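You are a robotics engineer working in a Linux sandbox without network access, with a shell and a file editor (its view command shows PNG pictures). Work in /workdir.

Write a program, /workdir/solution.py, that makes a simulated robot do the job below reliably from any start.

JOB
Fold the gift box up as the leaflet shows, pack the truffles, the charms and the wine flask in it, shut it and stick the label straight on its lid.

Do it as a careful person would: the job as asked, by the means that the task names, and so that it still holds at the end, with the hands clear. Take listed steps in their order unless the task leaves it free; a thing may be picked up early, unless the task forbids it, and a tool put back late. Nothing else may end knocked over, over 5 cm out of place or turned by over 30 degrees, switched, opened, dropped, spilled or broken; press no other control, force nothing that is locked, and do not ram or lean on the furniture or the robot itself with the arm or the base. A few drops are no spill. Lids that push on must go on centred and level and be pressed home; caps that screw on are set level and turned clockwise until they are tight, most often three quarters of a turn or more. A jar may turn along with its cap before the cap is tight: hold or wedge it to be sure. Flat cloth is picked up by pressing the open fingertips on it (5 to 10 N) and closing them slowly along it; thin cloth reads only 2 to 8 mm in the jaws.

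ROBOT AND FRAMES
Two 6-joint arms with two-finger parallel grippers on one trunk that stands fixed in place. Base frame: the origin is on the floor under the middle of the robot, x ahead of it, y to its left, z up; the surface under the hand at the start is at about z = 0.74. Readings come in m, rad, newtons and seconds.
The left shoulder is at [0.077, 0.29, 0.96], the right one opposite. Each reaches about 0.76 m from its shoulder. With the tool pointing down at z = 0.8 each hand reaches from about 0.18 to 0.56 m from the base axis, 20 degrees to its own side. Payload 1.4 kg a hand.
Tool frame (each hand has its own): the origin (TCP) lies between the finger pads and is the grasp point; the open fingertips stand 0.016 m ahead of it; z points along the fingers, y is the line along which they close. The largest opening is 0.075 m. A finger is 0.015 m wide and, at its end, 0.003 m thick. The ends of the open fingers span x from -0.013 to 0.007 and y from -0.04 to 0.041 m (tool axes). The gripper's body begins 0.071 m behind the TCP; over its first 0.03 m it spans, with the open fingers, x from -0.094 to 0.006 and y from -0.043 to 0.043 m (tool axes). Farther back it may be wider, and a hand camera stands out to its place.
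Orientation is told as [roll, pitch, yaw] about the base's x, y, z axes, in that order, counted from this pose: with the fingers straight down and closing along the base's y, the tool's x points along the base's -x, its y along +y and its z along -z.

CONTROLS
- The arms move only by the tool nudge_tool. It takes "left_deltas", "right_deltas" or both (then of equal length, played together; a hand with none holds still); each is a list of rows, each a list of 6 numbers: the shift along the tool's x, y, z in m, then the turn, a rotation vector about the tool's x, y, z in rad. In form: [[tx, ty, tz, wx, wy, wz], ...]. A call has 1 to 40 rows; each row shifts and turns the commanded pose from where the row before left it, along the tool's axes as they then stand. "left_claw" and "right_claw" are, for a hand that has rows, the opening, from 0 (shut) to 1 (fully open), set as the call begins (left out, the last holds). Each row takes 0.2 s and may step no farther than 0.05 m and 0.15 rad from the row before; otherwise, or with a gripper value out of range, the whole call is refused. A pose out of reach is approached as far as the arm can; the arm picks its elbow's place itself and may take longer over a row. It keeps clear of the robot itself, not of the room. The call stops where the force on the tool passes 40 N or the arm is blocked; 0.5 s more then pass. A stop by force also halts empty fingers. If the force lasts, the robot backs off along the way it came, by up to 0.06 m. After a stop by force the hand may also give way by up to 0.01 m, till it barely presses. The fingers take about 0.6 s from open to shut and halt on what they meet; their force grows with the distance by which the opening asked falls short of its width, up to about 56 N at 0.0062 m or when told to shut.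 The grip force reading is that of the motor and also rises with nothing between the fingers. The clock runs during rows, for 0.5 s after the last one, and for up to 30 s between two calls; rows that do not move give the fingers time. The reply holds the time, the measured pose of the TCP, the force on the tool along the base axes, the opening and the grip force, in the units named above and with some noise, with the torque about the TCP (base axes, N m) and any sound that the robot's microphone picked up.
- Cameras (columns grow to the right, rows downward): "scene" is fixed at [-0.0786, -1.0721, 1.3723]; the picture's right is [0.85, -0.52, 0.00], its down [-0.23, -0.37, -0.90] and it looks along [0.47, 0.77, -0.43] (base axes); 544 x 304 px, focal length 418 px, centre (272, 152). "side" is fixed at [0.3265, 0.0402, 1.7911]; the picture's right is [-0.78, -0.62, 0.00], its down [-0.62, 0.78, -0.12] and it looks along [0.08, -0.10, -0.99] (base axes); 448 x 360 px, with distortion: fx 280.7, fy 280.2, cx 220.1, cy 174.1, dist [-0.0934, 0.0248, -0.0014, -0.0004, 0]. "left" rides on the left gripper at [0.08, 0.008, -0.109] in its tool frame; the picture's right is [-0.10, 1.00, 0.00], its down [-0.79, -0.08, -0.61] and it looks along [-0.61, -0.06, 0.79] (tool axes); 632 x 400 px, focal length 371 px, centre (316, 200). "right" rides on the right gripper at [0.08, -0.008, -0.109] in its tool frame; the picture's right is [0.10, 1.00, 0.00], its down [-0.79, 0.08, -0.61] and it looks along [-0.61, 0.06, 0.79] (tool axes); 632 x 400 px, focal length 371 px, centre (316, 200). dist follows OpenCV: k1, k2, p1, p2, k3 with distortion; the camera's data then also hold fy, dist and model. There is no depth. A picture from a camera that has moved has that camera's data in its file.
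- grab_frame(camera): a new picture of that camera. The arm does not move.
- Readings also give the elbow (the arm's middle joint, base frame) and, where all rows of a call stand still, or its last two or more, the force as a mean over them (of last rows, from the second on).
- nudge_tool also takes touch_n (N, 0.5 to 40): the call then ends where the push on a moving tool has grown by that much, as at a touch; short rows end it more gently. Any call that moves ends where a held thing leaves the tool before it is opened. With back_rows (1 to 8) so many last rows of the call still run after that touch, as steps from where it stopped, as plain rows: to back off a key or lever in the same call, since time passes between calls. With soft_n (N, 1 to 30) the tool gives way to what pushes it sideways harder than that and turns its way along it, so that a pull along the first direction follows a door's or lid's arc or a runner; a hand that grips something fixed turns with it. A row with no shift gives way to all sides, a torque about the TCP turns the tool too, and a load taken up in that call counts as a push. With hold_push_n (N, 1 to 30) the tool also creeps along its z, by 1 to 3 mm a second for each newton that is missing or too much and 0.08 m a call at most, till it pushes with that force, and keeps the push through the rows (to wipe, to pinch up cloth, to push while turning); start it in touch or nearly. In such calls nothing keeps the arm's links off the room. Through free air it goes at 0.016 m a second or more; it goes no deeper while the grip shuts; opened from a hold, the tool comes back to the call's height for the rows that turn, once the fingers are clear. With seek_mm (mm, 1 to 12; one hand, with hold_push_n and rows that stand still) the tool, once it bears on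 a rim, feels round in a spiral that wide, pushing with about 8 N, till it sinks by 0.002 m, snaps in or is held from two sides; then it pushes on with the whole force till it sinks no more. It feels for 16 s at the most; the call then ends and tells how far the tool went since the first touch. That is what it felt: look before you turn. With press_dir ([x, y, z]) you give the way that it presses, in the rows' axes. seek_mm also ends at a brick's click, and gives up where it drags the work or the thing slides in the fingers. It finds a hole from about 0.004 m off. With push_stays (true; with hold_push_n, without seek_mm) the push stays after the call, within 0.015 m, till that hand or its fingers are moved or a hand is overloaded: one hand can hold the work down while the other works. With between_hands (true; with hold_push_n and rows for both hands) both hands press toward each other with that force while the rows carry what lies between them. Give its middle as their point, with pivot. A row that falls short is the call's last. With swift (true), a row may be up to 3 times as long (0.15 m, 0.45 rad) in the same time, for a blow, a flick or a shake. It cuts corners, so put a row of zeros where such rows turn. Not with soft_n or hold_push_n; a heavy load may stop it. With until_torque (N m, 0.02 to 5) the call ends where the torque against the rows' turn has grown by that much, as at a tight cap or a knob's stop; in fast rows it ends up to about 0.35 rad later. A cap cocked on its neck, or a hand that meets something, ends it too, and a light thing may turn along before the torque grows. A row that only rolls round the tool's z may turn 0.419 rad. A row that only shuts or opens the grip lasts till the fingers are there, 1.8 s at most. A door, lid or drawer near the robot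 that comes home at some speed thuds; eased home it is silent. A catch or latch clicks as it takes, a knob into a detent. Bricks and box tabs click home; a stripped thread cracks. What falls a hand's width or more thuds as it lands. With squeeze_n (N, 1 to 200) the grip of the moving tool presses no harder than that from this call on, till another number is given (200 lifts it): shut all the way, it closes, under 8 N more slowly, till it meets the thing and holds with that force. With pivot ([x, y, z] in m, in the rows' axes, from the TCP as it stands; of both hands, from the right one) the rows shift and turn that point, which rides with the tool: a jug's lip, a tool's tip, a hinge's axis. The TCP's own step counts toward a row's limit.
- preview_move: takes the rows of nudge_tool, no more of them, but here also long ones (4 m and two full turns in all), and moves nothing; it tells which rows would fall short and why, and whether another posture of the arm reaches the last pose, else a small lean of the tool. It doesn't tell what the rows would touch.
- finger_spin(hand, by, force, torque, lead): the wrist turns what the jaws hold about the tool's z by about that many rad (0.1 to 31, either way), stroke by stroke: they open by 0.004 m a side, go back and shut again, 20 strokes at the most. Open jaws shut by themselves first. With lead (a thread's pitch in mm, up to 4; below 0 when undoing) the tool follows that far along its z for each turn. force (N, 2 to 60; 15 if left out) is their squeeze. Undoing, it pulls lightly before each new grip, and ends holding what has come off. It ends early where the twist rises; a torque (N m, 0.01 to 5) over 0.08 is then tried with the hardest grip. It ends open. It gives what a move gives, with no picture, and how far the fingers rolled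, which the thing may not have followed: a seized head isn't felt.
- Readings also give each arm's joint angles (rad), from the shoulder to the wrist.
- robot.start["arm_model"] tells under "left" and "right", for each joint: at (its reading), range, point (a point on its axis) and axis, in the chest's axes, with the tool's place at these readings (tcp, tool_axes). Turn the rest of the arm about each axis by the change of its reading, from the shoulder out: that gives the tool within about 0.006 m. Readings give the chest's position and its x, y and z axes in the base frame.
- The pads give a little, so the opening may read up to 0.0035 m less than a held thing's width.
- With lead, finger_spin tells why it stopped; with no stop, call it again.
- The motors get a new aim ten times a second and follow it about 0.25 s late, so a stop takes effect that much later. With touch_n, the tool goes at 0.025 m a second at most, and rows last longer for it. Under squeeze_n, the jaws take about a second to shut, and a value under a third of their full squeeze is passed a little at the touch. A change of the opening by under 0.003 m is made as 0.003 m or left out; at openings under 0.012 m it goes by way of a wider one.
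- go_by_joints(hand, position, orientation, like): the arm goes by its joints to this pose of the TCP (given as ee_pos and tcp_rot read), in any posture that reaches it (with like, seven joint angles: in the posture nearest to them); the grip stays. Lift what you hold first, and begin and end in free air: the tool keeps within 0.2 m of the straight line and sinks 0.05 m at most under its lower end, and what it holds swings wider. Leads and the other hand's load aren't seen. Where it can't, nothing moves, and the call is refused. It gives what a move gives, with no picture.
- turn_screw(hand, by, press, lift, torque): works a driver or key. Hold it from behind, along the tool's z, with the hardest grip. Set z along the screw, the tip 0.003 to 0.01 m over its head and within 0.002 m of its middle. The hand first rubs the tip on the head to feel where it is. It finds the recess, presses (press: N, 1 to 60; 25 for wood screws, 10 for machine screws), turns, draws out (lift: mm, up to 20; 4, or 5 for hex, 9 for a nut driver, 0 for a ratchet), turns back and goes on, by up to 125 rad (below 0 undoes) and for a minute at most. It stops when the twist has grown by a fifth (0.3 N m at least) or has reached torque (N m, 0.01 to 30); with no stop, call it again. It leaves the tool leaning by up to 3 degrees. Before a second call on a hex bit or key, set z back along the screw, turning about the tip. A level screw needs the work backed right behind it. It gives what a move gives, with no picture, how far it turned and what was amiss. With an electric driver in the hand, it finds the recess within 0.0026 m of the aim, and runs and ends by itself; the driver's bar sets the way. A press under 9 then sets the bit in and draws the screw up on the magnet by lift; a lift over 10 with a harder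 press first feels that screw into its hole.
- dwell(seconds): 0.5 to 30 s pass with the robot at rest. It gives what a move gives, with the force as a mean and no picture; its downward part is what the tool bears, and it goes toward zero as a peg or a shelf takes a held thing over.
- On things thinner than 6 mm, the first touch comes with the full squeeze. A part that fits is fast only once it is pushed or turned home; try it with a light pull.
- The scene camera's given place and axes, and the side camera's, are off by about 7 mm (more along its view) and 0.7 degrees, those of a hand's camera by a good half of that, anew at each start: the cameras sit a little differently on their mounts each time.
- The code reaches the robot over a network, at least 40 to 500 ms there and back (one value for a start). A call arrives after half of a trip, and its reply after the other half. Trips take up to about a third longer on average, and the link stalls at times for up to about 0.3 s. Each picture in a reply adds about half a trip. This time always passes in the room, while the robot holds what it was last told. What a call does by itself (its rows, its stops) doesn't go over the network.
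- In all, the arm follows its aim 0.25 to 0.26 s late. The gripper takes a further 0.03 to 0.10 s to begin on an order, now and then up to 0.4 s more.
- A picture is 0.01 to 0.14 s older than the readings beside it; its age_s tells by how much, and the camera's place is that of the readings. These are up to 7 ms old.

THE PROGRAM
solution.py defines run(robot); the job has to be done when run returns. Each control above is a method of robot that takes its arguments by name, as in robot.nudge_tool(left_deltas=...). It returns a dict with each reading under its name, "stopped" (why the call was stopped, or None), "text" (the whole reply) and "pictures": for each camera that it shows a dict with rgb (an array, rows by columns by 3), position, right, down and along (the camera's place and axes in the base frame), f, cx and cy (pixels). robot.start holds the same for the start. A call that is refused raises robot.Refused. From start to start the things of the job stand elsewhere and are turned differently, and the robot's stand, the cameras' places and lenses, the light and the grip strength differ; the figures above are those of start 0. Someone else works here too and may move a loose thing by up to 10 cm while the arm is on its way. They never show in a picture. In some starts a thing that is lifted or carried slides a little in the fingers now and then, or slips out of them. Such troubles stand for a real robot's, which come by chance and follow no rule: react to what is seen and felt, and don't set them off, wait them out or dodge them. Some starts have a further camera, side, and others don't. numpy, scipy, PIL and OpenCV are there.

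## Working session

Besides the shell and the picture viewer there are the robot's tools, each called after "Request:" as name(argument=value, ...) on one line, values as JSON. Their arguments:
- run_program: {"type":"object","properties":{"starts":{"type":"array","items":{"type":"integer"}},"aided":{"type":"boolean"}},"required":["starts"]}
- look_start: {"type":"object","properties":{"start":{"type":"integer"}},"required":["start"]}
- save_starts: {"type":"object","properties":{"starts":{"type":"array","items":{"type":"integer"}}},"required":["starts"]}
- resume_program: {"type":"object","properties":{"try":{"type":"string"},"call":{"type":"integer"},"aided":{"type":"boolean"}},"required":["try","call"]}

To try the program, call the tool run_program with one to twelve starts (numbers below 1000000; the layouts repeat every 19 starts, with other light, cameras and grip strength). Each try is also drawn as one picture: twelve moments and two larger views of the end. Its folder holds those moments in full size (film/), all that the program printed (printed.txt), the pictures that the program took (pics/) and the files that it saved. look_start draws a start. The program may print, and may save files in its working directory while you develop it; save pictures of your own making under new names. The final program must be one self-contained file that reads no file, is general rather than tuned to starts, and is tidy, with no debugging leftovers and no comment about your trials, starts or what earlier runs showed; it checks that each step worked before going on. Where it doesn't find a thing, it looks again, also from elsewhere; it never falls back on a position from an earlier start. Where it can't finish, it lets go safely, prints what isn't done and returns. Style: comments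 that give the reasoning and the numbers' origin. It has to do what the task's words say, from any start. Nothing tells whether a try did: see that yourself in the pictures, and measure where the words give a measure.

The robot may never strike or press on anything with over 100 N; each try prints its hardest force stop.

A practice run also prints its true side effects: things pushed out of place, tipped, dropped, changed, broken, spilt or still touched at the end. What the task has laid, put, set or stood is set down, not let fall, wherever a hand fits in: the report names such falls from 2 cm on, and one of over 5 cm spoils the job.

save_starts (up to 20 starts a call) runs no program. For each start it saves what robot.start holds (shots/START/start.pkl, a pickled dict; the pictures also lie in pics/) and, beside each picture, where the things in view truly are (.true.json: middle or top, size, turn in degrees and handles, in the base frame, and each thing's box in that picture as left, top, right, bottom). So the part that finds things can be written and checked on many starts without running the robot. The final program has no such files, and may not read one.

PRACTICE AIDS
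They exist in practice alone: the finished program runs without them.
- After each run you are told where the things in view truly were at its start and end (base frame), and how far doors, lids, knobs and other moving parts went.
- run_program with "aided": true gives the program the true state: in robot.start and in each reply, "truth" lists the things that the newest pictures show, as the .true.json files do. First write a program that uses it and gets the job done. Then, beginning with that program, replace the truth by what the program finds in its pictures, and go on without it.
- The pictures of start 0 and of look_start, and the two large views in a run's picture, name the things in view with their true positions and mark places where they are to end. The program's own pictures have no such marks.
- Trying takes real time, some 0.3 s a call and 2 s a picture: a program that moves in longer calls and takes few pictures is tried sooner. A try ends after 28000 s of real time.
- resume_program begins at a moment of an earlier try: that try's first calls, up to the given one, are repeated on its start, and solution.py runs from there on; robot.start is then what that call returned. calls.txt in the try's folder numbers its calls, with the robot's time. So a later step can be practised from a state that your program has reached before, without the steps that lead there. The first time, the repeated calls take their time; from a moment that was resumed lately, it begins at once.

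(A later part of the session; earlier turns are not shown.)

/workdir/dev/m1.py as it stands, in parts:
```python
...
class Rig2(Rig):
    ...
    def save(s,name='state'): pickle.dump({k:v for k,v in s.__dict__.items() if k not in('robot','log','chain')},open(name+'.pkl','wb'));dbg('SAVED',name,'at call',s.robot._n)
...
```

```bash
cd /workdir; grep '^==\|^in\|!!\|fix\|SAVED' $(ls -d runs/* | tail -1)/dbg.txt | sed 's/ box(.*//; s/((/(/g; s/))/)/g; s/), (/ /g'
```

```text
  fix right [1.3 3.1 1.5]
  fix left [ 3.9  5.6 -0.6]
in l [-122.6   36.0    1.4] F[-4.9  0.7  3.3]
== F 10 4 -0.0 [-0.0, (1.1 0.4 2.5 1.9)] 1.3
in l [-122.8   35.9    1.6] F[-4.6  0.4  1.8] F=1
== F 10 4 1.3 [1.2, (2.9 3.7 6.5 7.5 11.7 -0.0)] -0.0
in l [-124.0   35.0    2.3] F[-6.6  0.7  6.6]
== F 20 4 -0.0 [-0.0, (0.8 0.1 1.8 0.9)] 1.3
in l [-123.9   35.7    2.5] F[-6.1  0.1  5.6] F=1
== F 20 4 1.3 [1.2, (2.5 3.2 6.7 7.2 11.1 11.5 19.4 -0.0)] -0.0
in l [-123.4   36.1    3.8] F[-5.1 -1.4  3.4]
== F 30 4 -0.0 [-0.0, (0.3 -0.0 2.2 -0.0)] -0.0
in l [-123.5   35.6    3.7] F[-4.5  1.0  1.7]
== F 30 4 -0.0 [-0.0, (2.3 -0.0 8.9 -0.0)] -0.0
in l [-123.6   35.2    1.3] F[-0.9 -1.2  4.7]
== F 10 2 -0.0 [-0.0, (1.8 1.0 3.1 1.1)] 0.9
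in l [-125.7   35.1    1.5] F[-3.4 -2.2  4.0]
== F 10 2 0.9 [0.9, (3.0 2.0 7.6 1.6)] 1.3
in l [-121.7   37.6    2.7] F[-6.2  2.7  5.0] F=1
== F 20 7 1.3 [1.1, (0.6 1.5 1.2 1.9)] 1.2
in l [-122.1   35.3    2.6] F[-7.4  0.3  4.5]
== F 20 7 1.2 [0.8, (2.4 2.8 6.7 7.1 14.8 -0.0)] -0.0
in l [-123.5   35.2    0.8] F[-5.3 -1.8  4.7]
== F 0 4 -0.0 [0.1, (1.2 0.7 2.7 2.2)] 1.3
in l [-123.7   35.1    0.2] F[-4.4 -1.4  6.4]
== F 0 4 1.3 [0.4, (3.5 3.1 7.1 0.9)] 0.7
```

```bash
cd /workdir; grep '^up\|^==' runs/022_start7/dbg.txt | sed 's/ box(.*//; s/\[-*0.*(.*//; s/\[[01].*(.*//' | cut -c1-70 | sed -n 1,50p
```

```text
up l [-123.7   35.7    2.5] F[-2.2 -2.1 -0.8]
up l [-123.6   35.6    3.9] F[-0.7  0.2 -1.5] F=2
== F 10 4 -0.0 
up l [-123.4   35.4    4.5] F[-2.7 -1.3 -2.0] F=3
up l [-122.7   35.3    8.1] F[-1.2  0.7 -2.4] F=6
up l [-120.0   35.3   13.3] F[-1.4  1.5 -1.3]
== F 10 4 1.3 
up l [-124.7   34.5    3.0] F[-1.7 -2.0 -0.8]
up l [-124.6   34.5    4.1] F[-2.3 -2.0 -2.1]
== F 20 4 -0.0 
up l [-124.6   35.2    5.0] F[-3.1  1.0 -1.3] F=3
up l [-124.2   35.2    9.1] F[-2.3  0.6 -2.7] F=6
up l [-123.6   35.0   13.6] F[-1.4  0.2 -3.3] F=9
up l [-115.6   34.2   21.8] F[-0.1 -2.3 -0.6]
== F 20 4 1.3 
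up l [-123.8   36.2    4.2] F[-3.4  0.2 -0.6]
up l [-123.1   36.6    6.0] F[-2.1 -1.5 -0.7]
== F 30 4 -0.0 
up l [-123.5   35.9    6.0] F[-2.4 -2.2 -0.4]
up l [-118.6   35.2   12.6] F[ 0.1 -2.8 -1.3]
== F 30 4 -0.0 
up l [-124.5   34.8    3.1] F[ 0.4  0.3 -0.8]
up l [-124.0   34.5    4.4] F[ 0.9  0.4 -1.3]
== F 10 2 -0.0 
up l [-124.4   35.1    4.5] F[-0.5 -0.0 -0.9] F=2
up l [-122.5   34.8    9.1] F[-0.5 -0.5 -2.1] F=1
== F 10 2 0.9 
up l [-122.0   37.3    3.3] F[-3.9  1.0 -1.4] F=1
up l [-121.7   37.4    3.9] F[-3.6  0.1 -1.8] F=2
== F 20 7 1.3 
up l [-122.0   35.9    5.0] F[-3.9  2.4 -1.2] F=2
up l [-121.8   35.9    9.4] F[-2.9  0.1 -3.2] F=6
up l [-110.3   37.8   17.4] F[-0.9  0.2 -2.1]
== F 20 7 1.2 
up l [-124.1   34.6    2.0] F[-2.3 -1.0 -1.2]
up l [-124.2   34.6    3.5] F[-2.0 -1.4 -1.3] F=2
== F 0 4 -0.0 
up l [-124.0   34.9    3.7] F[-2.5 -1.6 -1.4] F=2
up l [-119.6   35.8    7.3] F[ 0.2 -0.8 -0.7]
== F 0 4 1.3 
```

```bash
cd /workdir
ls runs/020_start7/pics/*.png runs/021_start7/film | tail -18; python3 -c "
from PIL import Image
a=Image.open('runs/021_start7/film.png');b=Image.open('runs/020_start7/film.png');print(a.size)
o=Image.new('RGB',(1280,400));o.paste(a.crop((640,600,1280,1000)),(0,0));import glob
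o.paste(Image.open(sorted(glob.glob('runs/020_start7/pics/*left.png'))[-1]),(640,0));o.save('v/a.png')"
```

```text
runs/020_start7/pics/121_left.png
runs/020_start7/pics/208_left.png

runs/021_start7/film:
00_150s.png
01_158s.png
02_166s.png
03_176s.png
04_186s.png
05_197s.png
06_208s.png
07_219s.png
08_231s.png
09_245s.png
10_277s.png
11_277s.png
(1280, 1000)
```

View /workdir/v/a.png

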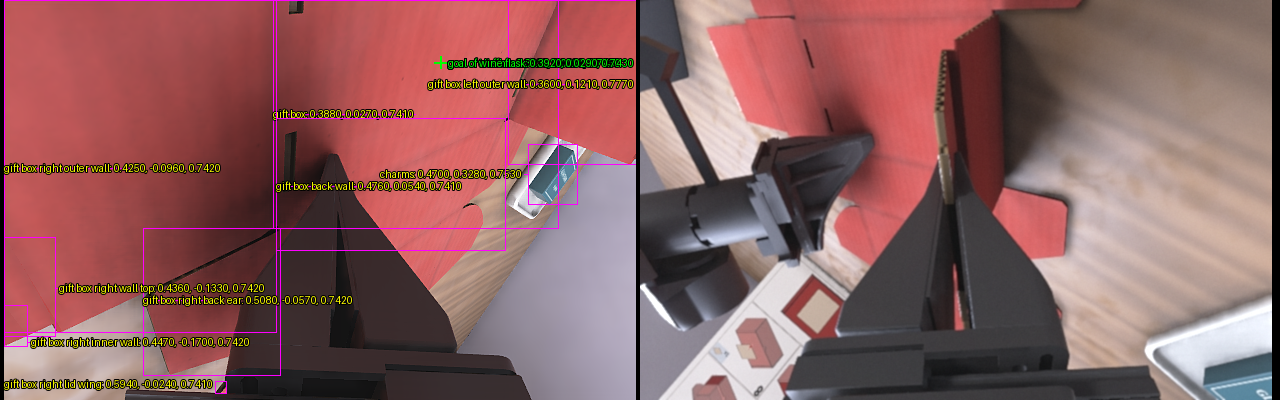

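```bash
cd /workdir; ls; ls dev tools runs; wc -l dev/*.py tools/*.py
```

```text
dev
pics
runs
shots
solution.py
start0
tools
v
dev:
__pycache__
e1.py
e2.py
e3.py
e4.py
e5.py
e6.py
e7.py
e8.py
e9.py
k0.py
m0.py
m1.py
m2.py

runs:
002_start0
003_start0
003_start7
004_start7
005_start16
006_start16
007_start18
008_start18
009_start0
010_start2
011_start2
012_start13
012_start2
012_start7
013_start7
014_start7
015_start7
016_start7
017_start7
018_start7
019_start7
020_start7
021_start7
022_start7

tools:
__pycache__
cal1.py
cal2.py
cal3.py
cal4.py
fit0.py
half.json
kin.py
mkstate.py
mont.py
mos.py
rect.py
tips.py
up.py
   24 dev/e1.py
   17 dev/e2.py
   16 dev/e3.py
   17 dev/e4.py
   22 dev/e5.py
   22 dev/e6.py
   24 dev/e7.py
   24 dev/e8.py
   18 dev/e9.py
   33 dev/k0.py
   30 dev/m0.py
   65 dev/m1.py
   16 dev/m2.py
   22 tools/cal1.py
   45 tools/cal2.py
   44 tools/cal3.py
   18 tools/cal4.py
   38 tools/fit0.py
   22 tools/kin.py
    7 tools/mkstate.py
   17 tools/mont.py
   22 tools/mos.py
   14 tools/rect.py
   30 tools/tips.py
    7 tools/up.py
  614 total
```

```bash
cd /workdir; cat dev/k0.py dev/m0.py dev/m1.py dev/m2.py
```

```text
import numpy as np, cv2, pickle
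from scipy.spatial.transform import Rotation as Rot
R0=np.diag([-1.,1,-1])
def rot(rpy): return Rot.from_euler('xyz',rpy).as_matrix()@R0
def expm(v): return cv2.Rodrigues(np.asarray(v,float))[0]
def logm(R): return Rot.from_matrix(R).as_rotvec()
def pose(R,p):
    T=np.eye(4);T[:3,:3]=R;T[:3,3]=p;return T
def inv(T): return pose(T[:3,:3].T,-T[:3,:3].T@T[:3,3])
J=[0,1,3,4,5,6]
class Chain:
    def __init__(s,m,z=0.96):
        s.at=np.array(m['at'])[J]; s.rng=np.array(m['range'])[J]
        s.pt=np.array(m['point'])[J]+[0,0,z]; s.ax=np.array(m['axis'])[J]; s.ax/=np.linalg.norm(s.ax,axis=1)[:,None]
        s.T0=pose(Rot.from_matrix(np.array(m['tool_axes']).T).as_matrix(),np.array(m['tcp'])+[0,0,z])
    def fk(s,q,jac=False):
        T=np.eye(4);A=[];P=[]
        for a,p,d in zip(s.ax,s.pt,q-s.at):
            A.append(T[:3,:3]@a);P.append(T[:3,:3]@p+T[:3,3])
            R=expm(a*d);T=T@pose(R,p-R@p)
        T=T@s.T0
        if not jac: return T
        A=np.array(A);P=np.array(P)
        return T,np.vstack([np.cross(A,T[:3,3]-P).T,A.T]),A,P
    def ik(s,G,q=None,n=60):
        q=(s.at if q is None else q).copy()
        for i in range(n):
            T,Jm,_,_=s.fk(q,True)
            e=np.r_[G[:3,3]-T[:3,3],logm(G[:3,:3]@T[:3,:3].T)]
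            if np.abs(e).max()<1e-5:break
            d=np.linalg.solve(Jm.T@Jm+1e-5*np.eye(6),Jm.T@e)
            q=np.clip(q+d*min(1,.4/max(np.abs(d).max(),1e-9)),s.rng[:,0],s.rng[:,1])
        return q,np.linalg.norm(e[:3])+.1*np.linalg.norm(e[3:])
def Rx(a): return expm([a,0,0])
def Ry(a): return expm([0,a,0])
def Rz(a): return expm([0,0,a])
class Rig:
    def __init__(s,robot):
        s.robot=robot; s.last=robot.start; s.log=[]
        s.chain={h:Chain(robot.start['arm_model'][h]) for h in('left','right')} if 'arm_model' in robot.start else None
        s.cmd={h:s.read(h) for h in('left','right')}
    def read(s,h): return pose(rot(s.last[h+'_tcp_rot']),s.last[h+'_ee_pos'])
    def q(s,h): return np.array(s.last[h+'_joint angles'])[J]
    def move(s,goals,v=.04,w=.13,still=0,**k):
        n=1
        for h,G in goals.items():
            C=s.cmd[h]; n=max(n,int(np.ceil(max(np.linalg.norm(G[:3,3]-C[:3,3])/v,np.linalg.norm(logm(C[:3,:3].T@G[:3,:3]))/w))))
        for h,G in goals.items():
            C=s.cmd[h]; rv=logm(C[:3,:3].T@G[:3,:3]); rows=[]
            for i in range(n):
                Rc=C[:3,:3]@expm(rv*i/n)
                rows.append([float(x) for x in np.r_[Rc.T@(G[:3,3]-C[:3,3])/n,rv/n]])
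            k[h+'_deltas']=rows+[[0.]*6]*still; s.cmd[h]=G
        s.last=r=s.robot.nudge_tool(**k)
        ex=[l for l in r['text'].split('\n') if not l.startswith(('left_','right_','chest','time_s','left joints','right joints','stops so far'))]
        if ex: dbg('   !!',ex)
        for h in goals:
            if r['stopped'] or h+' hand out of reach' in r['text']: s.cmd[h]=s.read(h)
        return r
    def snap(s,c,tag=''):
        r=s.robot.grab_frame(camera=c)
        s.log.append(dict(cam=c,pic=r['pictures'][c],last={k:v for k,v in s.last.items() if k!='pictures'},truth=r.get('truth'),tag=tag,cmd=dict(s.cmd)))
        return r['pictures'][c]
import json
from scipy.ndimage import map_coordinates
from scipy.optimize import least_squares
np.set_printoptions(precision=1,floatmode='fixed',suppress=True,linewidth=170)
import sys;sys.path.insert(0,'/workdir/tools')
from fit0 import samples,track,redness,camT,boxT
from tips import apex
np.set_printoptions(precision=1,floatmode='fixed',suppress=True,linewidth=170)
BP,BN=samples(json.load(open('/workdir/tools/half.json')))
LOG=open('dbg.txt','w')
def dbg(*a): print(*a,file=LOG,flush=True)
def tr(p): return pose(np.eye(3),p)
SHORT={'front wall':'F','back wall':'B','lid':'L','tuck flap':'T'}
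for s_ in('left','right'):
    for n_,k_ in(('front ear','fe'),('back ear','be'),('outer wall','o'),('wall top','t'),('inner wall','i'),('lid wing','w')): SHORT[s_+' '+n_]=s_[0]+k_
def angles(r):
    o=[]
    for t in r.get('truth') or []:
        n=t['name'][9:]
        if n in SHORT and abs(t['now'])>.9: o.append('%s=%.0f'%(SHORT[n],t['now']))
        if t['name']=='gift box': o.append('box(%.0f %.0f %.0f y%.0f t%.0f)'%(*np.array(t['centre'])*1e3,t['yaw']+90,t['tilt']))
    return ' '.join(sorted(o))
class Rig2(Rig):
    def setup(s):
        s.off={h:np.zeros(6) for h in s.cmd};s.X={};s.model=s.robot.start['arm_model'];s.loc={h:np.zeros(3) for h in s.cmd};s.B=boxT(s.robot.start['truth'])
        park={'left':pose(rot([0,0,0]),[.25,.33,.95]),'right':pose(rot([0,0,0]),[.25,-.33,.95])};s.move(park)
        for h,sg in(('left',1),('right',-1)):
            D=[]
            for k,(p,yaw,pit) in enumerate((([-.03,0,.09],0,-.1),([-.04,sg*.1,.12],-sg*.6,0),([-.07,0,.15],0,0),([-.02,sg*.12,.1],-sg*1.2,0))):
                s.move({h:s.B@pose(Rz(yaw)@Ry(pit)@R0,p)},still=2);pic=s.snap(h);X=inv(s.read(h))@camT(pic)
                if k==0:
                    w=s.last[h+'_width']/2+.00175;r=[]
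                    for g in(-1,1):
                        c=(inv(X)@[.006,g*w,.0153,1])[:3];a=apex(pic,c[:2]/c[2]*pic['f']+[316,200]);r.append(X[:3,:3]@np.r_[(a-[316,200])/pic['f'],1])
                    t=np.linalg.lstsq(np.c_[-r[0],r[1]],[0,2*w,0],rcond=None)[0]
                    s.X[h]=pose(X[:3,:3],np.array([.006,0,.0153])-(r[0]*t[0]+r[1]*t[1])/2)
                D.append((s.q(h),s.read(h),s.B@inv(s.see(h,pic))))
            c=s.chain[h]
            def res(x): return np.r_[np.ravel([np.r_[(E:=inv(T)@c.fk(q+x)@inv(c.fk(q))@Tr)[:3,3]/.001,logm(E[:3,:3])/.008] for q,Tr,T in D]),x/.03]
            s.off[h]=least_squares(res,np.zeros(6)).x;dbg(h,'offs',np.degrees(s.off[h]),res(s.off[h])[:24].reshape(4,6)[:,:3].ravel())
            s.move({h:park[h]})
    def fmask(s,h,pic):
        m=np.zeros((400,632),'u1');w=s.last[h+'_width']/2
        for g in(-1,1):
            P=np.array([[x,g*(w+y),z,1] for x,z,ys in((6,16,2),(-6,16,2),(6,-20,17),(6,-54,30),(-37,-21,17),(-92,-46,30)) for y in(0,ys/1e3) for x,z in((x/1e3,z/1e3),)])@inv(s.X[h]).T
            cv2.fillConvexPoly(m,cv2.convexHull((P[:,:2]/P[:,2:3]*pic['f']+[316,200]).astype('i4')),1)
        m[315:]=1;return cv2.dilate(m,np.ones((11,11)))
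    def see(s,h,pic):
        M,e,ok=track(pic,inv(s.true(h)@s.X[h])@s.B,BP,BN,s.fmask(h,pic));dbg('  see',ok.sum(),'%.2f'%np.median(abs(e[ok])))
        return s.X[h]@M
    def true(s,h):
        c=s.chain[h];q=s.q(h);return tr(s.loc[h])@c.fk(q+s.off[h])@inv(c.fk(q))@s.read(h)
    def tocmd(s,h,G):
        c=s.chain[h];q,e=c.ik(tr(-s.loc[h])@G,s.q(h)+s.off[h])
        if e>1e-3: dbg('UNREACH',h,'%.3f'%e,np.degrees(q))
        return c.fk(q-s.off[h])
    def tip(s,h,pt=(0,0,.016)): return (inv(s.B)@s.true(h)@np.r_[pt,1])[:3]*1e3
    def go(s,tag='',pt=(0,0,.016),**k):
        """hand=(R, tip position in mm), box frame"""
        G={h:s.tocmd(h,s.B@pose(k[h][0],np.array(k.pop(h)[1])/1e3)@tr(-np.array(pt))) for h in('left','right') if h in k}
        r=s.move(G,**k)
        dbg(tag,*[f"{h[0]} {s.tip(h,pt)} F{np.array(r[h+'_force'])}" for h in G],angles(r));return r
    def save(s,name='state'): pickle.dump({k:v for k,v in s.__dict__.items() if k not in('robot','log','chain')},open(name+'.pkl','wb'));dbg('SAVED',name,'at call',s.robot._n)
    def load(s,f):
        s.__dict__.update(pickle.load(open(f,'rb')));s.chain={h:Chain(s.model[h]) for h in s.cmd}
KP=np.array([300,330,400,17,14,10.])
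class Rig3(Rig2):
    def at(s,tag='',v=.04,w=.13,**k):
        """hand=(R, tip mm in box frame, pt, force in box frame)"""
        G={};P={}
        for h in('left','right'):
            if h in k:
                R,p,pt,F=(list(k.pop(h))+[(0,0,.016),(0,0,0)][0:])[:4] if len(k[h])==2 else (list(k.pop(h))+[(0,0,0)])[:4]
                c=s.chain[h];T=tr(-s.loc[h])@s.B@pose(R,np.array(p)/1e3)@tr(-np.array(pt));q,e=c.ik(T,s.q(h)+s.off[h])
                if e>1e-3: dbg('UNREACH',h,'%.3f'%e,np.degrees(q))
                F=s.B[:3,:3]@F;q=q+c.fk(q,True)[1].T@np.r_[F,np.cross(T[:3,:3]@pt,F)]/KP
                G[h]=c.fk(q-s.off[h]);P[h]=pt
        r=s.move(G,v=v,w=w,**k)
        dbg(tag,*[f"{h[0]} {s.tip(h,P[h])} F{s.B[:3,:3].T@r[h+'_force']}" for h in G],angles(r));return r
    def fix(s,h,pt=(0,0,.016)):
        pic=s.snap(h);s.B=boxT(s.log[-1]['truth']);T=s.B@inv(s.see(h,pic));d=((T-s.true(h))@np.r_[pt,1])[:3];s.loc[h]+=d;dbg('  fix',h,d*1e3)
```

```bash
cd /workdir; cat dev/e8.py dev/e9.py tools/fit0.py tools/tips.py tools/mont.py tools/up.py tools/rect.py; ls -la shots/0 shots/0/pics; cat runs/022_start7/dbg.txt | tail -40
```

```text
def ang(r,n):
    for t in r['truth']:
        if SHORT.get(t['name'][9:])==n: return t['now']
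    return np.nan
def run(robot):
    g=Rig3(robot);g.load('/workdir/v/state7.pkl');T=(0,0,.016)
    RR=Rx(.55)@R0;H=[35,-65,1]
    g.at(right=(RR,[35,-65,100]),right_claw=0);g.at(right=(RR,[35,-65,25]),still=2);g.fix('right')
    pt=(0,-.0375,.016);Y=35;R=Ry(-np.radians(10))@Rz(-np.pi/2)@R0
    g.at(left=(R,[-133,Y+30,120],pt),left_claw=1);g.at(left=(R,[-133,Y,25],pt),still=2);g.fix('left',pt)
    g.at('R',right=(RR,[35,-65,3]),v=.01,still=2)
    g.at('R',right=(RR,H,T,(0,0,-8)),v=.004)
    r=g.at('R',right=(RR,H,T,(0,0,-28)),v=.004,still=2);g.B=boxT(r['truth'])
    for tilt,N in((10,4),(20,4),(30,4),(10,2),(20,7),(0,4)):
        R=Ry(-np.radians(tilt))@Rz(-np.pi/2)@R0
        g.at(left=(R,[-135,Y,8],pt))
        for stage in(0,1):
            g.at('dn',left=(R,[-131,Y,0+tilt/20],pt,(0,0,-3)),v=.003,still=2);a0=ang(r,'F')
            r=g.at('in',left=(R,[-127,Y,0+tilt/20],pt,(N+2,0,-3)),v=.004,still=1);A=[ang(r,'F')];z0=g.tip('left',pt)[2]
            for z in((3,5) if stage==0 else (5,10,15,20,26,33)):
                r=g.at('up',left=(R,[-127+z*z/142,Y,z],pt,(N,0,0)),v=.003);A.append((round(g.tip('left',pt)[2]-z0,1),round(71*np.sin(np.radians(ang(r,'F'))),1)))
                if z>5 and A[-1][1]<2 or stage==0 and A[-1][1]>1.8: break
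            r=g.at('off',left=(R,[-133,Y,z],pt),v=.003,still=2);g.B=boxT(r['truth']);dbg('== F',tilt,N,a0,str(A).replace('np.float64',''),ang(r,'F'))
        if ang(r,'F')>3: break
def run(robot):
    g=Rig3(robot);g.load('/workdir/runs/018_start7/state.pkl');T=(0,0,.016);pt=(0,.0375,.016);X=-20
    g.loc['left'][2]-=.003
    R=Rx(-np.radians(15))@R0
    g.at(left=(R,[X,252,10],pt),right=(Rx(.7)@R0,[35,-65,1],T,(0,0,-12)));g.at('dn',left=(R,[X,246,0],pt,(0,0,-2)),v=.003,still=2)
    g.at('in',left=(R,[X,232,0],pt,(0,-3,-2)),v=.004,still=1)
    for y,z in((228,20),(218,50),(200,80),(175,105),(145,118),(120,122),(100,125)): r=g.at('',left=(R,[X,y,z],pt),v=.01)
    dbg('== at',angles(r))
    for y,z in((145,118),(180,105),(215,80),(250,70)): g.at('',left=(R,[X,y,z],pt),v=.01)
    def arc(a,r=130): a=np.radians(a);return [X,93.4+r*np.cos(a),r*np.sin(a)]
    g.at(left=(R,[X,260,170],pt));R=Rx(-np.radians(40))@R0
    g.at(left=(R,[X,260,170]),left_claw=0,still=3);r=g.at('== free',left=(R,arc(25,150)));prev=30
    for a in(100,120,140,160):
        for b in range(prev,a+1,10): r=g.at('',left=(R,arc(b)),v=.015)
        r=robot.dwell(seconds=1);dbg('== at',a,angles(r),r['left_force']);prev=max(30,a-80)
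        for b in range(a,prev-1,-20): r=g.at('== rel %d'%b,left=(R,arc(b)),v=.015)
        if r['stopped']: return
    r=robot.dwell(seconds=25);dbg('==',angles(r));g.save()
from rect import *
from scipy.ndimage import map_coordinates
def redness(rgb):
    f=cv2.GaussianBlur(rgb.astype('f4'),(0,0),.7);return (f[...,0]+f[...,2]-2*f[...,1])/(f.sum(2)+30)
def samples(half,step=.004,z=.0008):
    half=np.array(half)/1000;poly=np.vstack([half,(half*[1,-1])[::-1]])
    P=[];N=[]
    for a,b in zip(poly,np.roll(poly,-1,0)):
        L=np.linalg.norm(b-a)
        if L<.006: continue
        t=(b-a)/L
        for u in np.linspace(.002,L-.002,max(1,int(L/step))): P.append(np.r_[a+t*u,z]);N.append([-t[1],t[0],0])
    return np.array(P),np.array(N)
def proj(p,C): return C[:,:2]/np.maximum(C[:,2:],1e-3)*p['f']+[p['cx']-.5,p['cy']-.5]
def track(p,M,P,N,mask,ranges=(30,20,12,8,5,3,3)):
    red=redness(p['rgb'])
    for r in ranges:
        C=P@M[:3,:3].T+M[:3,3];uv=proj(p,C)
        t=proj(p,C+1e-3*np.cross([0,0,1],N)@M[:3,:3].T)-uv;n=np.c_[t[:,1],-t[:,0]];n/=np.linalg.norm(n,axis=1)[:,None]
        n*=np.sign(((proj(p,C+1e-3*N@M[:3,:3].T)-uv)*n).sum(1))[:,None]
        s=np.arange(-r-2,r+2.1,.5);S=uv[:,None]+s[None,:,None]*n[:,None]
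        v=map_coordinates(red,[S[...,1],S[...,0]],order=1,cval=np.nan);m=map_coordinates(mask,[S[...,1],S[...,0]],order=0,cval=1)
        v[m>0]=np.nan
        g=np.nan_to_num(v[:,:-4]-v[:,4:]);k=g[:,1:-1].argmax(1)+1;i=np.arange(len(k))
        a,b,c=g[i,k-1],g[i,k],g[i,k+1];d=s[2:-2][k]+.5*np.clip(.5*(a-c)/np.minimum(a-2*b+c,-1e-6),-1,1)
        ok=(b>.04)&(C[:,2]>.03)
        tgt=uv+d[:,None]*n
        for it in range(4):
            C=P@M[:3,:3].T+M[:3,3];e=((tgt-proj(p,C))*n).sum(1)
            gC=np.c_[n*p['f']/C[:,2:],-(n*C[:,:2]).sum(1)*p['f']/C[:,2]**2]
            Jm=np.c_[gC,np.cross(C,gC)];w=ok/(1+(e/(r/4))**2)
            x=np.linalg.solve(Jm.T@(Jm*w[:,None])+np.diag([1e3]*3+[1e2]*3),Jm.T@(w*e))
            M=pose(expm(x[3:]),x[:3])@M
    return M,e,ok
def fmask(log,cam):
    a=np.array([redness(l['pic']['rgb']) for l in log if l['cam']==cam]);b=np.array([l['pic']['rgb'][...,0] for l in log if l['cam']==cam])
    m=((np.percentile(b,80,axis=0)<125)).astype('u1');m[335:]=1
    return cv2.dilate(cv2.morphologyEx(m,cv2.MORPH_CLOSE,np.ones((25,25))),np.ones((9,9)))
from rect import *
np.set_printoptions(precision=2,suppress=True,linewidth=170)
def apex(p,guess):
    x0,y0=int(guess[0])-30,int(guess[1])-30
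    w=p['rgb'][y0:y0+70,x0:x0+60,0].astype('f4');w=cv2.resize(cv2.GaussianBlur(w,(0,0),.6),None,fx=4,fy=4,interpolation=cv2.INTER_CUBIC)
    dark=np.percentile(w[-40:],12);bg=np.median(w[:40])
    if bg<dark*1.6+10: return None
    m=(w<(dark+bg)/2).astype('u1');n,lab,st,_=cv2.connectedComponentsWithStats(cv2.morphologyEx(m,cv2.MORPH_OPEN,np.ones((7,7))))
    k=np.bincount(lab[-8:].ravel(),minlength=n)[1:].argmax()+1;ys,xs=np.nonzero(lab==k);top=ys.min()
    if top<4: return None
    return np.array([x0+(xs[(ys>top+4)&(ys<top+12)].mean()+.5)/4,y0+top/4])
if __name__=='__main__':
  ims=[]
  for h in('left','right'):
    A=[]
    for s in range(19):
        d=pickle.load(open(f'shots/{s}/start.pkl','rb'));p=d['pictures'][h]
        X=inv(pose(rot(d[h+'_tcp_rot']),d[h+'_ee_pos']))@camT(p);r=[]
        for sg in(-1,1):
            c=(inv(X)@[.005,sg*.0385,.016,1])[:3];g=c[:2]/c[2]*p['f']+[316,200];a=apex(p,g)
            if a is not None: r.append(np.r_[(a-[316,200])/p['f'],1])
            if s<10:
                im=cv2.resize(p['rgb'][int(g[1])-20:int(g[1])+20,int(g[0])-20:int(g[0])+20],None,fx=4,fy=4,interpolation=cv2.INTER_CUBIC)
                if a is not None: cv2.circle(im,tuple(((a-g.astype(int)+20)*4).astype(int)),2,(0,255,0),-1)
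                ims.append(im)
        if len(r)==2:
            ra,rb=[X[:3,:3]@v for v in r];t=np.linalg.lstsq(np.c_[-ra,rb],[0,.077,0],rcond=None)[0]
            mid=X[:3,3]+(ra*t[0]+rb*t[1])/2;A.append(mid*1e3)
    A=np.array(A);print(h,X[:3,3]*1e3,X[:3,:3].round(4).tolist(),len(A),np.median(A,0),A.std(0));print(A.T)
  cv2.imwrite('v/a.png',np.vstack([np.hstack(ims[i:i+10]) for i in range(0,40,10)])[...,::-1])
import sys,cv2,numpy as np
# mont.py out cols scale files...
a=sys.argv; cols=int(a[2]); s=float(a[3]); fs=a[4:]
ims=[]
for f in fs:
    im=cv2.imread(f)
    if im is None: continue
    im=cv2.resize(im,None,fx=s,fy=s,interpolation=cv2.INTER_AREA if s<1 else cv2.INTER_CUBIC)
    t='/'.join(f.split('/')[-3:]).replace('pics/','').replace('.png','')
    cv2.putText(im,t,(3,13),0,0.45,(0,0,0),3);cv2.putText(im,t,(3,13),0,0.45,(0,255,255),1)
    ims.append(im)
H=max(i.shape[0] for i in ims);W=max(i.shape[1] for i in ims)
rows=(len(ims)+cols-1)//cols
o=np.zeros((rows*H,cols*W,3),np.uint8)
for k,i in enumerate(ims):
    o[k//cols*H:k//cols*H+i.shape[0],k%cols*W:k%cols*W+i.shape[1]]=i
cv2.imwrite(a[1],o)
import sys,cv2
# up.py in out scale [x0 y0 x1 y1]
a=sys.argv
im=cv2.imread(a[1]); s=float(a[3])
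if len(a)>4:
    x0,y0,x1,y1=map(int,a[4:8]); im=im[y0:y1,x0:x1]
cv2.imwrite(a[2],cv2.resize(im,None,fx=s,fy=s,interpolation=cv2.INTER_CUBIC))
import sys;sys.path.insert(0,'/workdir/dev')
from k0 import *
def Rz(a): return expm([0,0,a])
def camT(p): return pose(np.array([p['right'],p['down'],p['along']]).T,p['position'])
def boxT(truth):
    T={t['name']:t for t in truth};b=T['gift box'];a=np.radians(b['yaw']+90)
    pts=[(np.array(T[f'gift box left {n}'][k])-T[f'gift box right {n}'][k]) for n in['inner wall','wall top','outer wall','front ear','back ear'] for k in['centre','pivot'] if f'gift box left {n}' in T and f'gift box right {n}' in T]
    if pts: v=np.sum(pts,0);a=np.arctan2(v[1],v[0])-np.pi/2
    return pose(Rz(a),[b['centre'][0],b['centre'][1],.74])
def rect(p,Tc,B,s=2000,z=.002,ext=(-.16,.33,-.27,.27)):
    X,Y=np.meshgrid(np.arange(ext[1],ext[0],-1/s),np.arange(ext[3],ext[2],-1/s),indexing='ij')
    P=np.stack([X,Y,X*0+z,X*0+1],-1)@(inv(Tc)@B).T
    w=np.maximum(P[...,2],1e-3)
    return cv2.remap(p['rgb'],(P[...,0]/w*p['f']+p['cx']-.5).astype('f4'),(P[...,1]/w*p['f']+p['cy']-.5).astype('f4'),cv2.INTER_CUBIC)
shots/0:
total 2456
drwxr-xr-x  3 agent agent    4096 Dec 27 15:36 .
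drwxr-xr-x 21 agent agent    4096 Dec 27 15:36 ..
drwxr-xr-x  2 agent agent    4096 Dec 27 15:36 pics
-rw-r--r--  1 agent agent 2501860 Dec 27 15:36 start.pkl

shots/0/pics:
total 1264
drwxr-xr-x 2 agent agent   4096 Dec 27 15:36 .
drwxr-xr-x 3 agent agent   4096 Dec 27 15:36 ..
-rw-r--r-- 1 agent agent    196 Jan  1  1970 000_left.json
-rw-r--r-- 1 agent agent 368780 Jan  1  1970 000_left.png
-rw-r--r-- 1 agent agent   3145 Jan  1  1970 000_left.true.json
-rw-r--r-- 1 agent agent    199 Jan  1  1970 000_right.json
-rw-r--r-- 1 agent agent 392685 Jan  1  1970 000_right.png
-rw-r--r-- 1 agent agent   3229 Jan  1  1970 000_right.true.json
-rw-r--r-- 1 agent agent    200 Jan  1  1970 000_scene.json
-rw-r--r-- 1 agent agent 240646 Jan  1  1970 000_scene.png
-rw-r--r-- 1 agent agent   3243 Jan  1  1970 000_scene.true.json
-rw-r--r-- 1 agent agent    277 Jan  1  1970 000_side.json
-rw-r--r-- 1 agent agent 245584 Jan  1  1970 000_side.png
-rw-r--r-- 1 agent agent   3241 Jan  1  1970 000_side.true.json
 l [-135.5   33.0    8.8] F[-0.1 -1.5 -0.6] box(384 25 741 y19 t0)
dn l [-132.4   34.1    1.3] F[-0.9  1.9  3.2] box(384 25 741 y19 t0)
in l [-123.6   35.2    1.3] F[-0.9 -1.2  4.7] box(384 25 741 y19 t0)
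up l [-124.5   34.8    3.1] F[ 0.4  0.3 -0.8] box(384 25 741 y19 t0)
up l [-124.0   34.5    4.4] F[ 0.9  0.4 -1.3] box(384 25 741 y19 t0)
off l [-132.7   34.9    4.5] F[ 0.6 -1.8 -0.7] box(384 25 741 y19 t0)
== F 10 2 -0.0 [-0.0, ((1.8), (1.0)), ((3.1), (1.1))] 0.9
dn l [-131.7   34.2    1.1] F[-1.2  1.7  3.7] box(384 25 741 y19 t0)
in l [-125.7   35.1    1.5] F[-3.4 -2.2  4.0] box(384 25 741 y19 t0)
up l [-124.4   35.1    4.5] F[-0.5 -0.0 -0.9] F=2 box(384 25 741 y19 t0)
up l [-122.5   34.8    9.1] F[-0.5 -0.5 -2.1] F=1 box(384 25 741 y19 t0)
off l [-133.2   36.1    9.6] F[-0.3 -1.5 -0.6] F=1 box(384 25 741 y19 t0)
== F 10 2 0.9 [0.9, ((3.0), (2.0)), ((7.6), (1.6))] 1.3
 l [-135.9   36.3    8.1] F[ 0.5  0.2 -0.5] F=1 box(384 25 741 y19 t0)
dn l [-134.6   35.2    2.3] F[-1.8 -0.1  7.4] F=1 box(384 25 741 y19 t0)
in l [-121.7   37.6    2.7] F[-6.2  2.7  5.0] F=1 box(385 26 741 y19 t0)
up l [-122.0   37.3    3.3] F[-3.9  1.0 -1.4] F=1 box(385 26 741 y19 t0)
up l [-121.7   37.4    3.9] F[-3.6  0.1 -1.8] F=2 box(385 26 741 y19 t0)
off l [-133.2   35.1    5.6] F[-0.1  1.7  1.2] F=1 box(385 26 741 y19 t0)
== F 20 7 1.3 [1.1, ((0.6), (1.5)), ((1.2), (1.9))] 1.2
dn l [-133.4   34.2    2.1] F[-1.2 -2.8  6.9] F=1 box(385 26 741 y19 t0)
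in l [-122.1   35.3    2.6] F[-7.4  0.3  4.5] box(385 26 741 y19 t0)
up l [-122.0   35.9    5.0] F[-3.9  2.4 -1.2] F=2 box(386 27 741 y18 t0)
up l [-121.8   35.9    9.4] F[-2.9  0.1 -3.2] F=6 box(386 27 741 y18 t0)
up l [-110.3   37.8   17.4] F[-0.9  0.2 -2.1] box(387 27 741 y18 t0)
off l [-133.0   35.5   15.2] F[ 1.6 -0.1 -0.4] box(387 27 741 y18 t0)
== F 20 7 1.2 [0.8, ((2.4), (2.8)), ((6.7), (7.1)), ((14.8), (-0.0))] -0.0
 l [-135.2   34.5    8.9] F[-1.0 -0.1  0.9] box(387 27 741 y18 t0)
dn l [-131.7   35.3    1.7] F[-3.0  1.9  5.7] box(387 27 741 y18 t0)
in l [-123.5   35.2    0.8] F[-5.3 -1.8  4.7] box(387 27 741 y18 t0)
up l [-124.1   34.6    2.0] F[-2.3 -1.0 -1.2] box(387 27 741 y18 t0)
up l [-124.2   34.6    3.5] F[-2.0 -1.4 -1.3] F=2 box(387 27 741 y18 t0)
off l [-133.6   35.2    4.4] F[ 0.1 -0.0 -1.0] F=1 box(387 27 741 y18 t0)
== F 0 4 -0.0 [0.1, ((1.2), (0.7)), ((2.7), (2.2))] 1.3
dn l [-131.6   35.4    1.2] F[ 0.0 -0.9  6.3] box(387 27 741 y18 t0)
in l [-123.7   35.1    0.2] F[-4.4 -1.4  6.4] box(387 27 741 y18 t0)
up l [-124.0   34.9    3.7] F[-2.5 -1.6 -1.4] F=2 box(387 27 741 y18 t0)
up l [-119.6   35.8    7.3] F[ 0.2 -0.8 -0.7] box(387 27 741 y18 t0)
off l [-133.5   35.1   10.4] F[-0.1  2.1  0.6] box(387 27 741 y18 t0)
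== F 0 4 1.3 [0.4, ((3.5), (3.1)), ((7.1), (0.9))] 0.7
```

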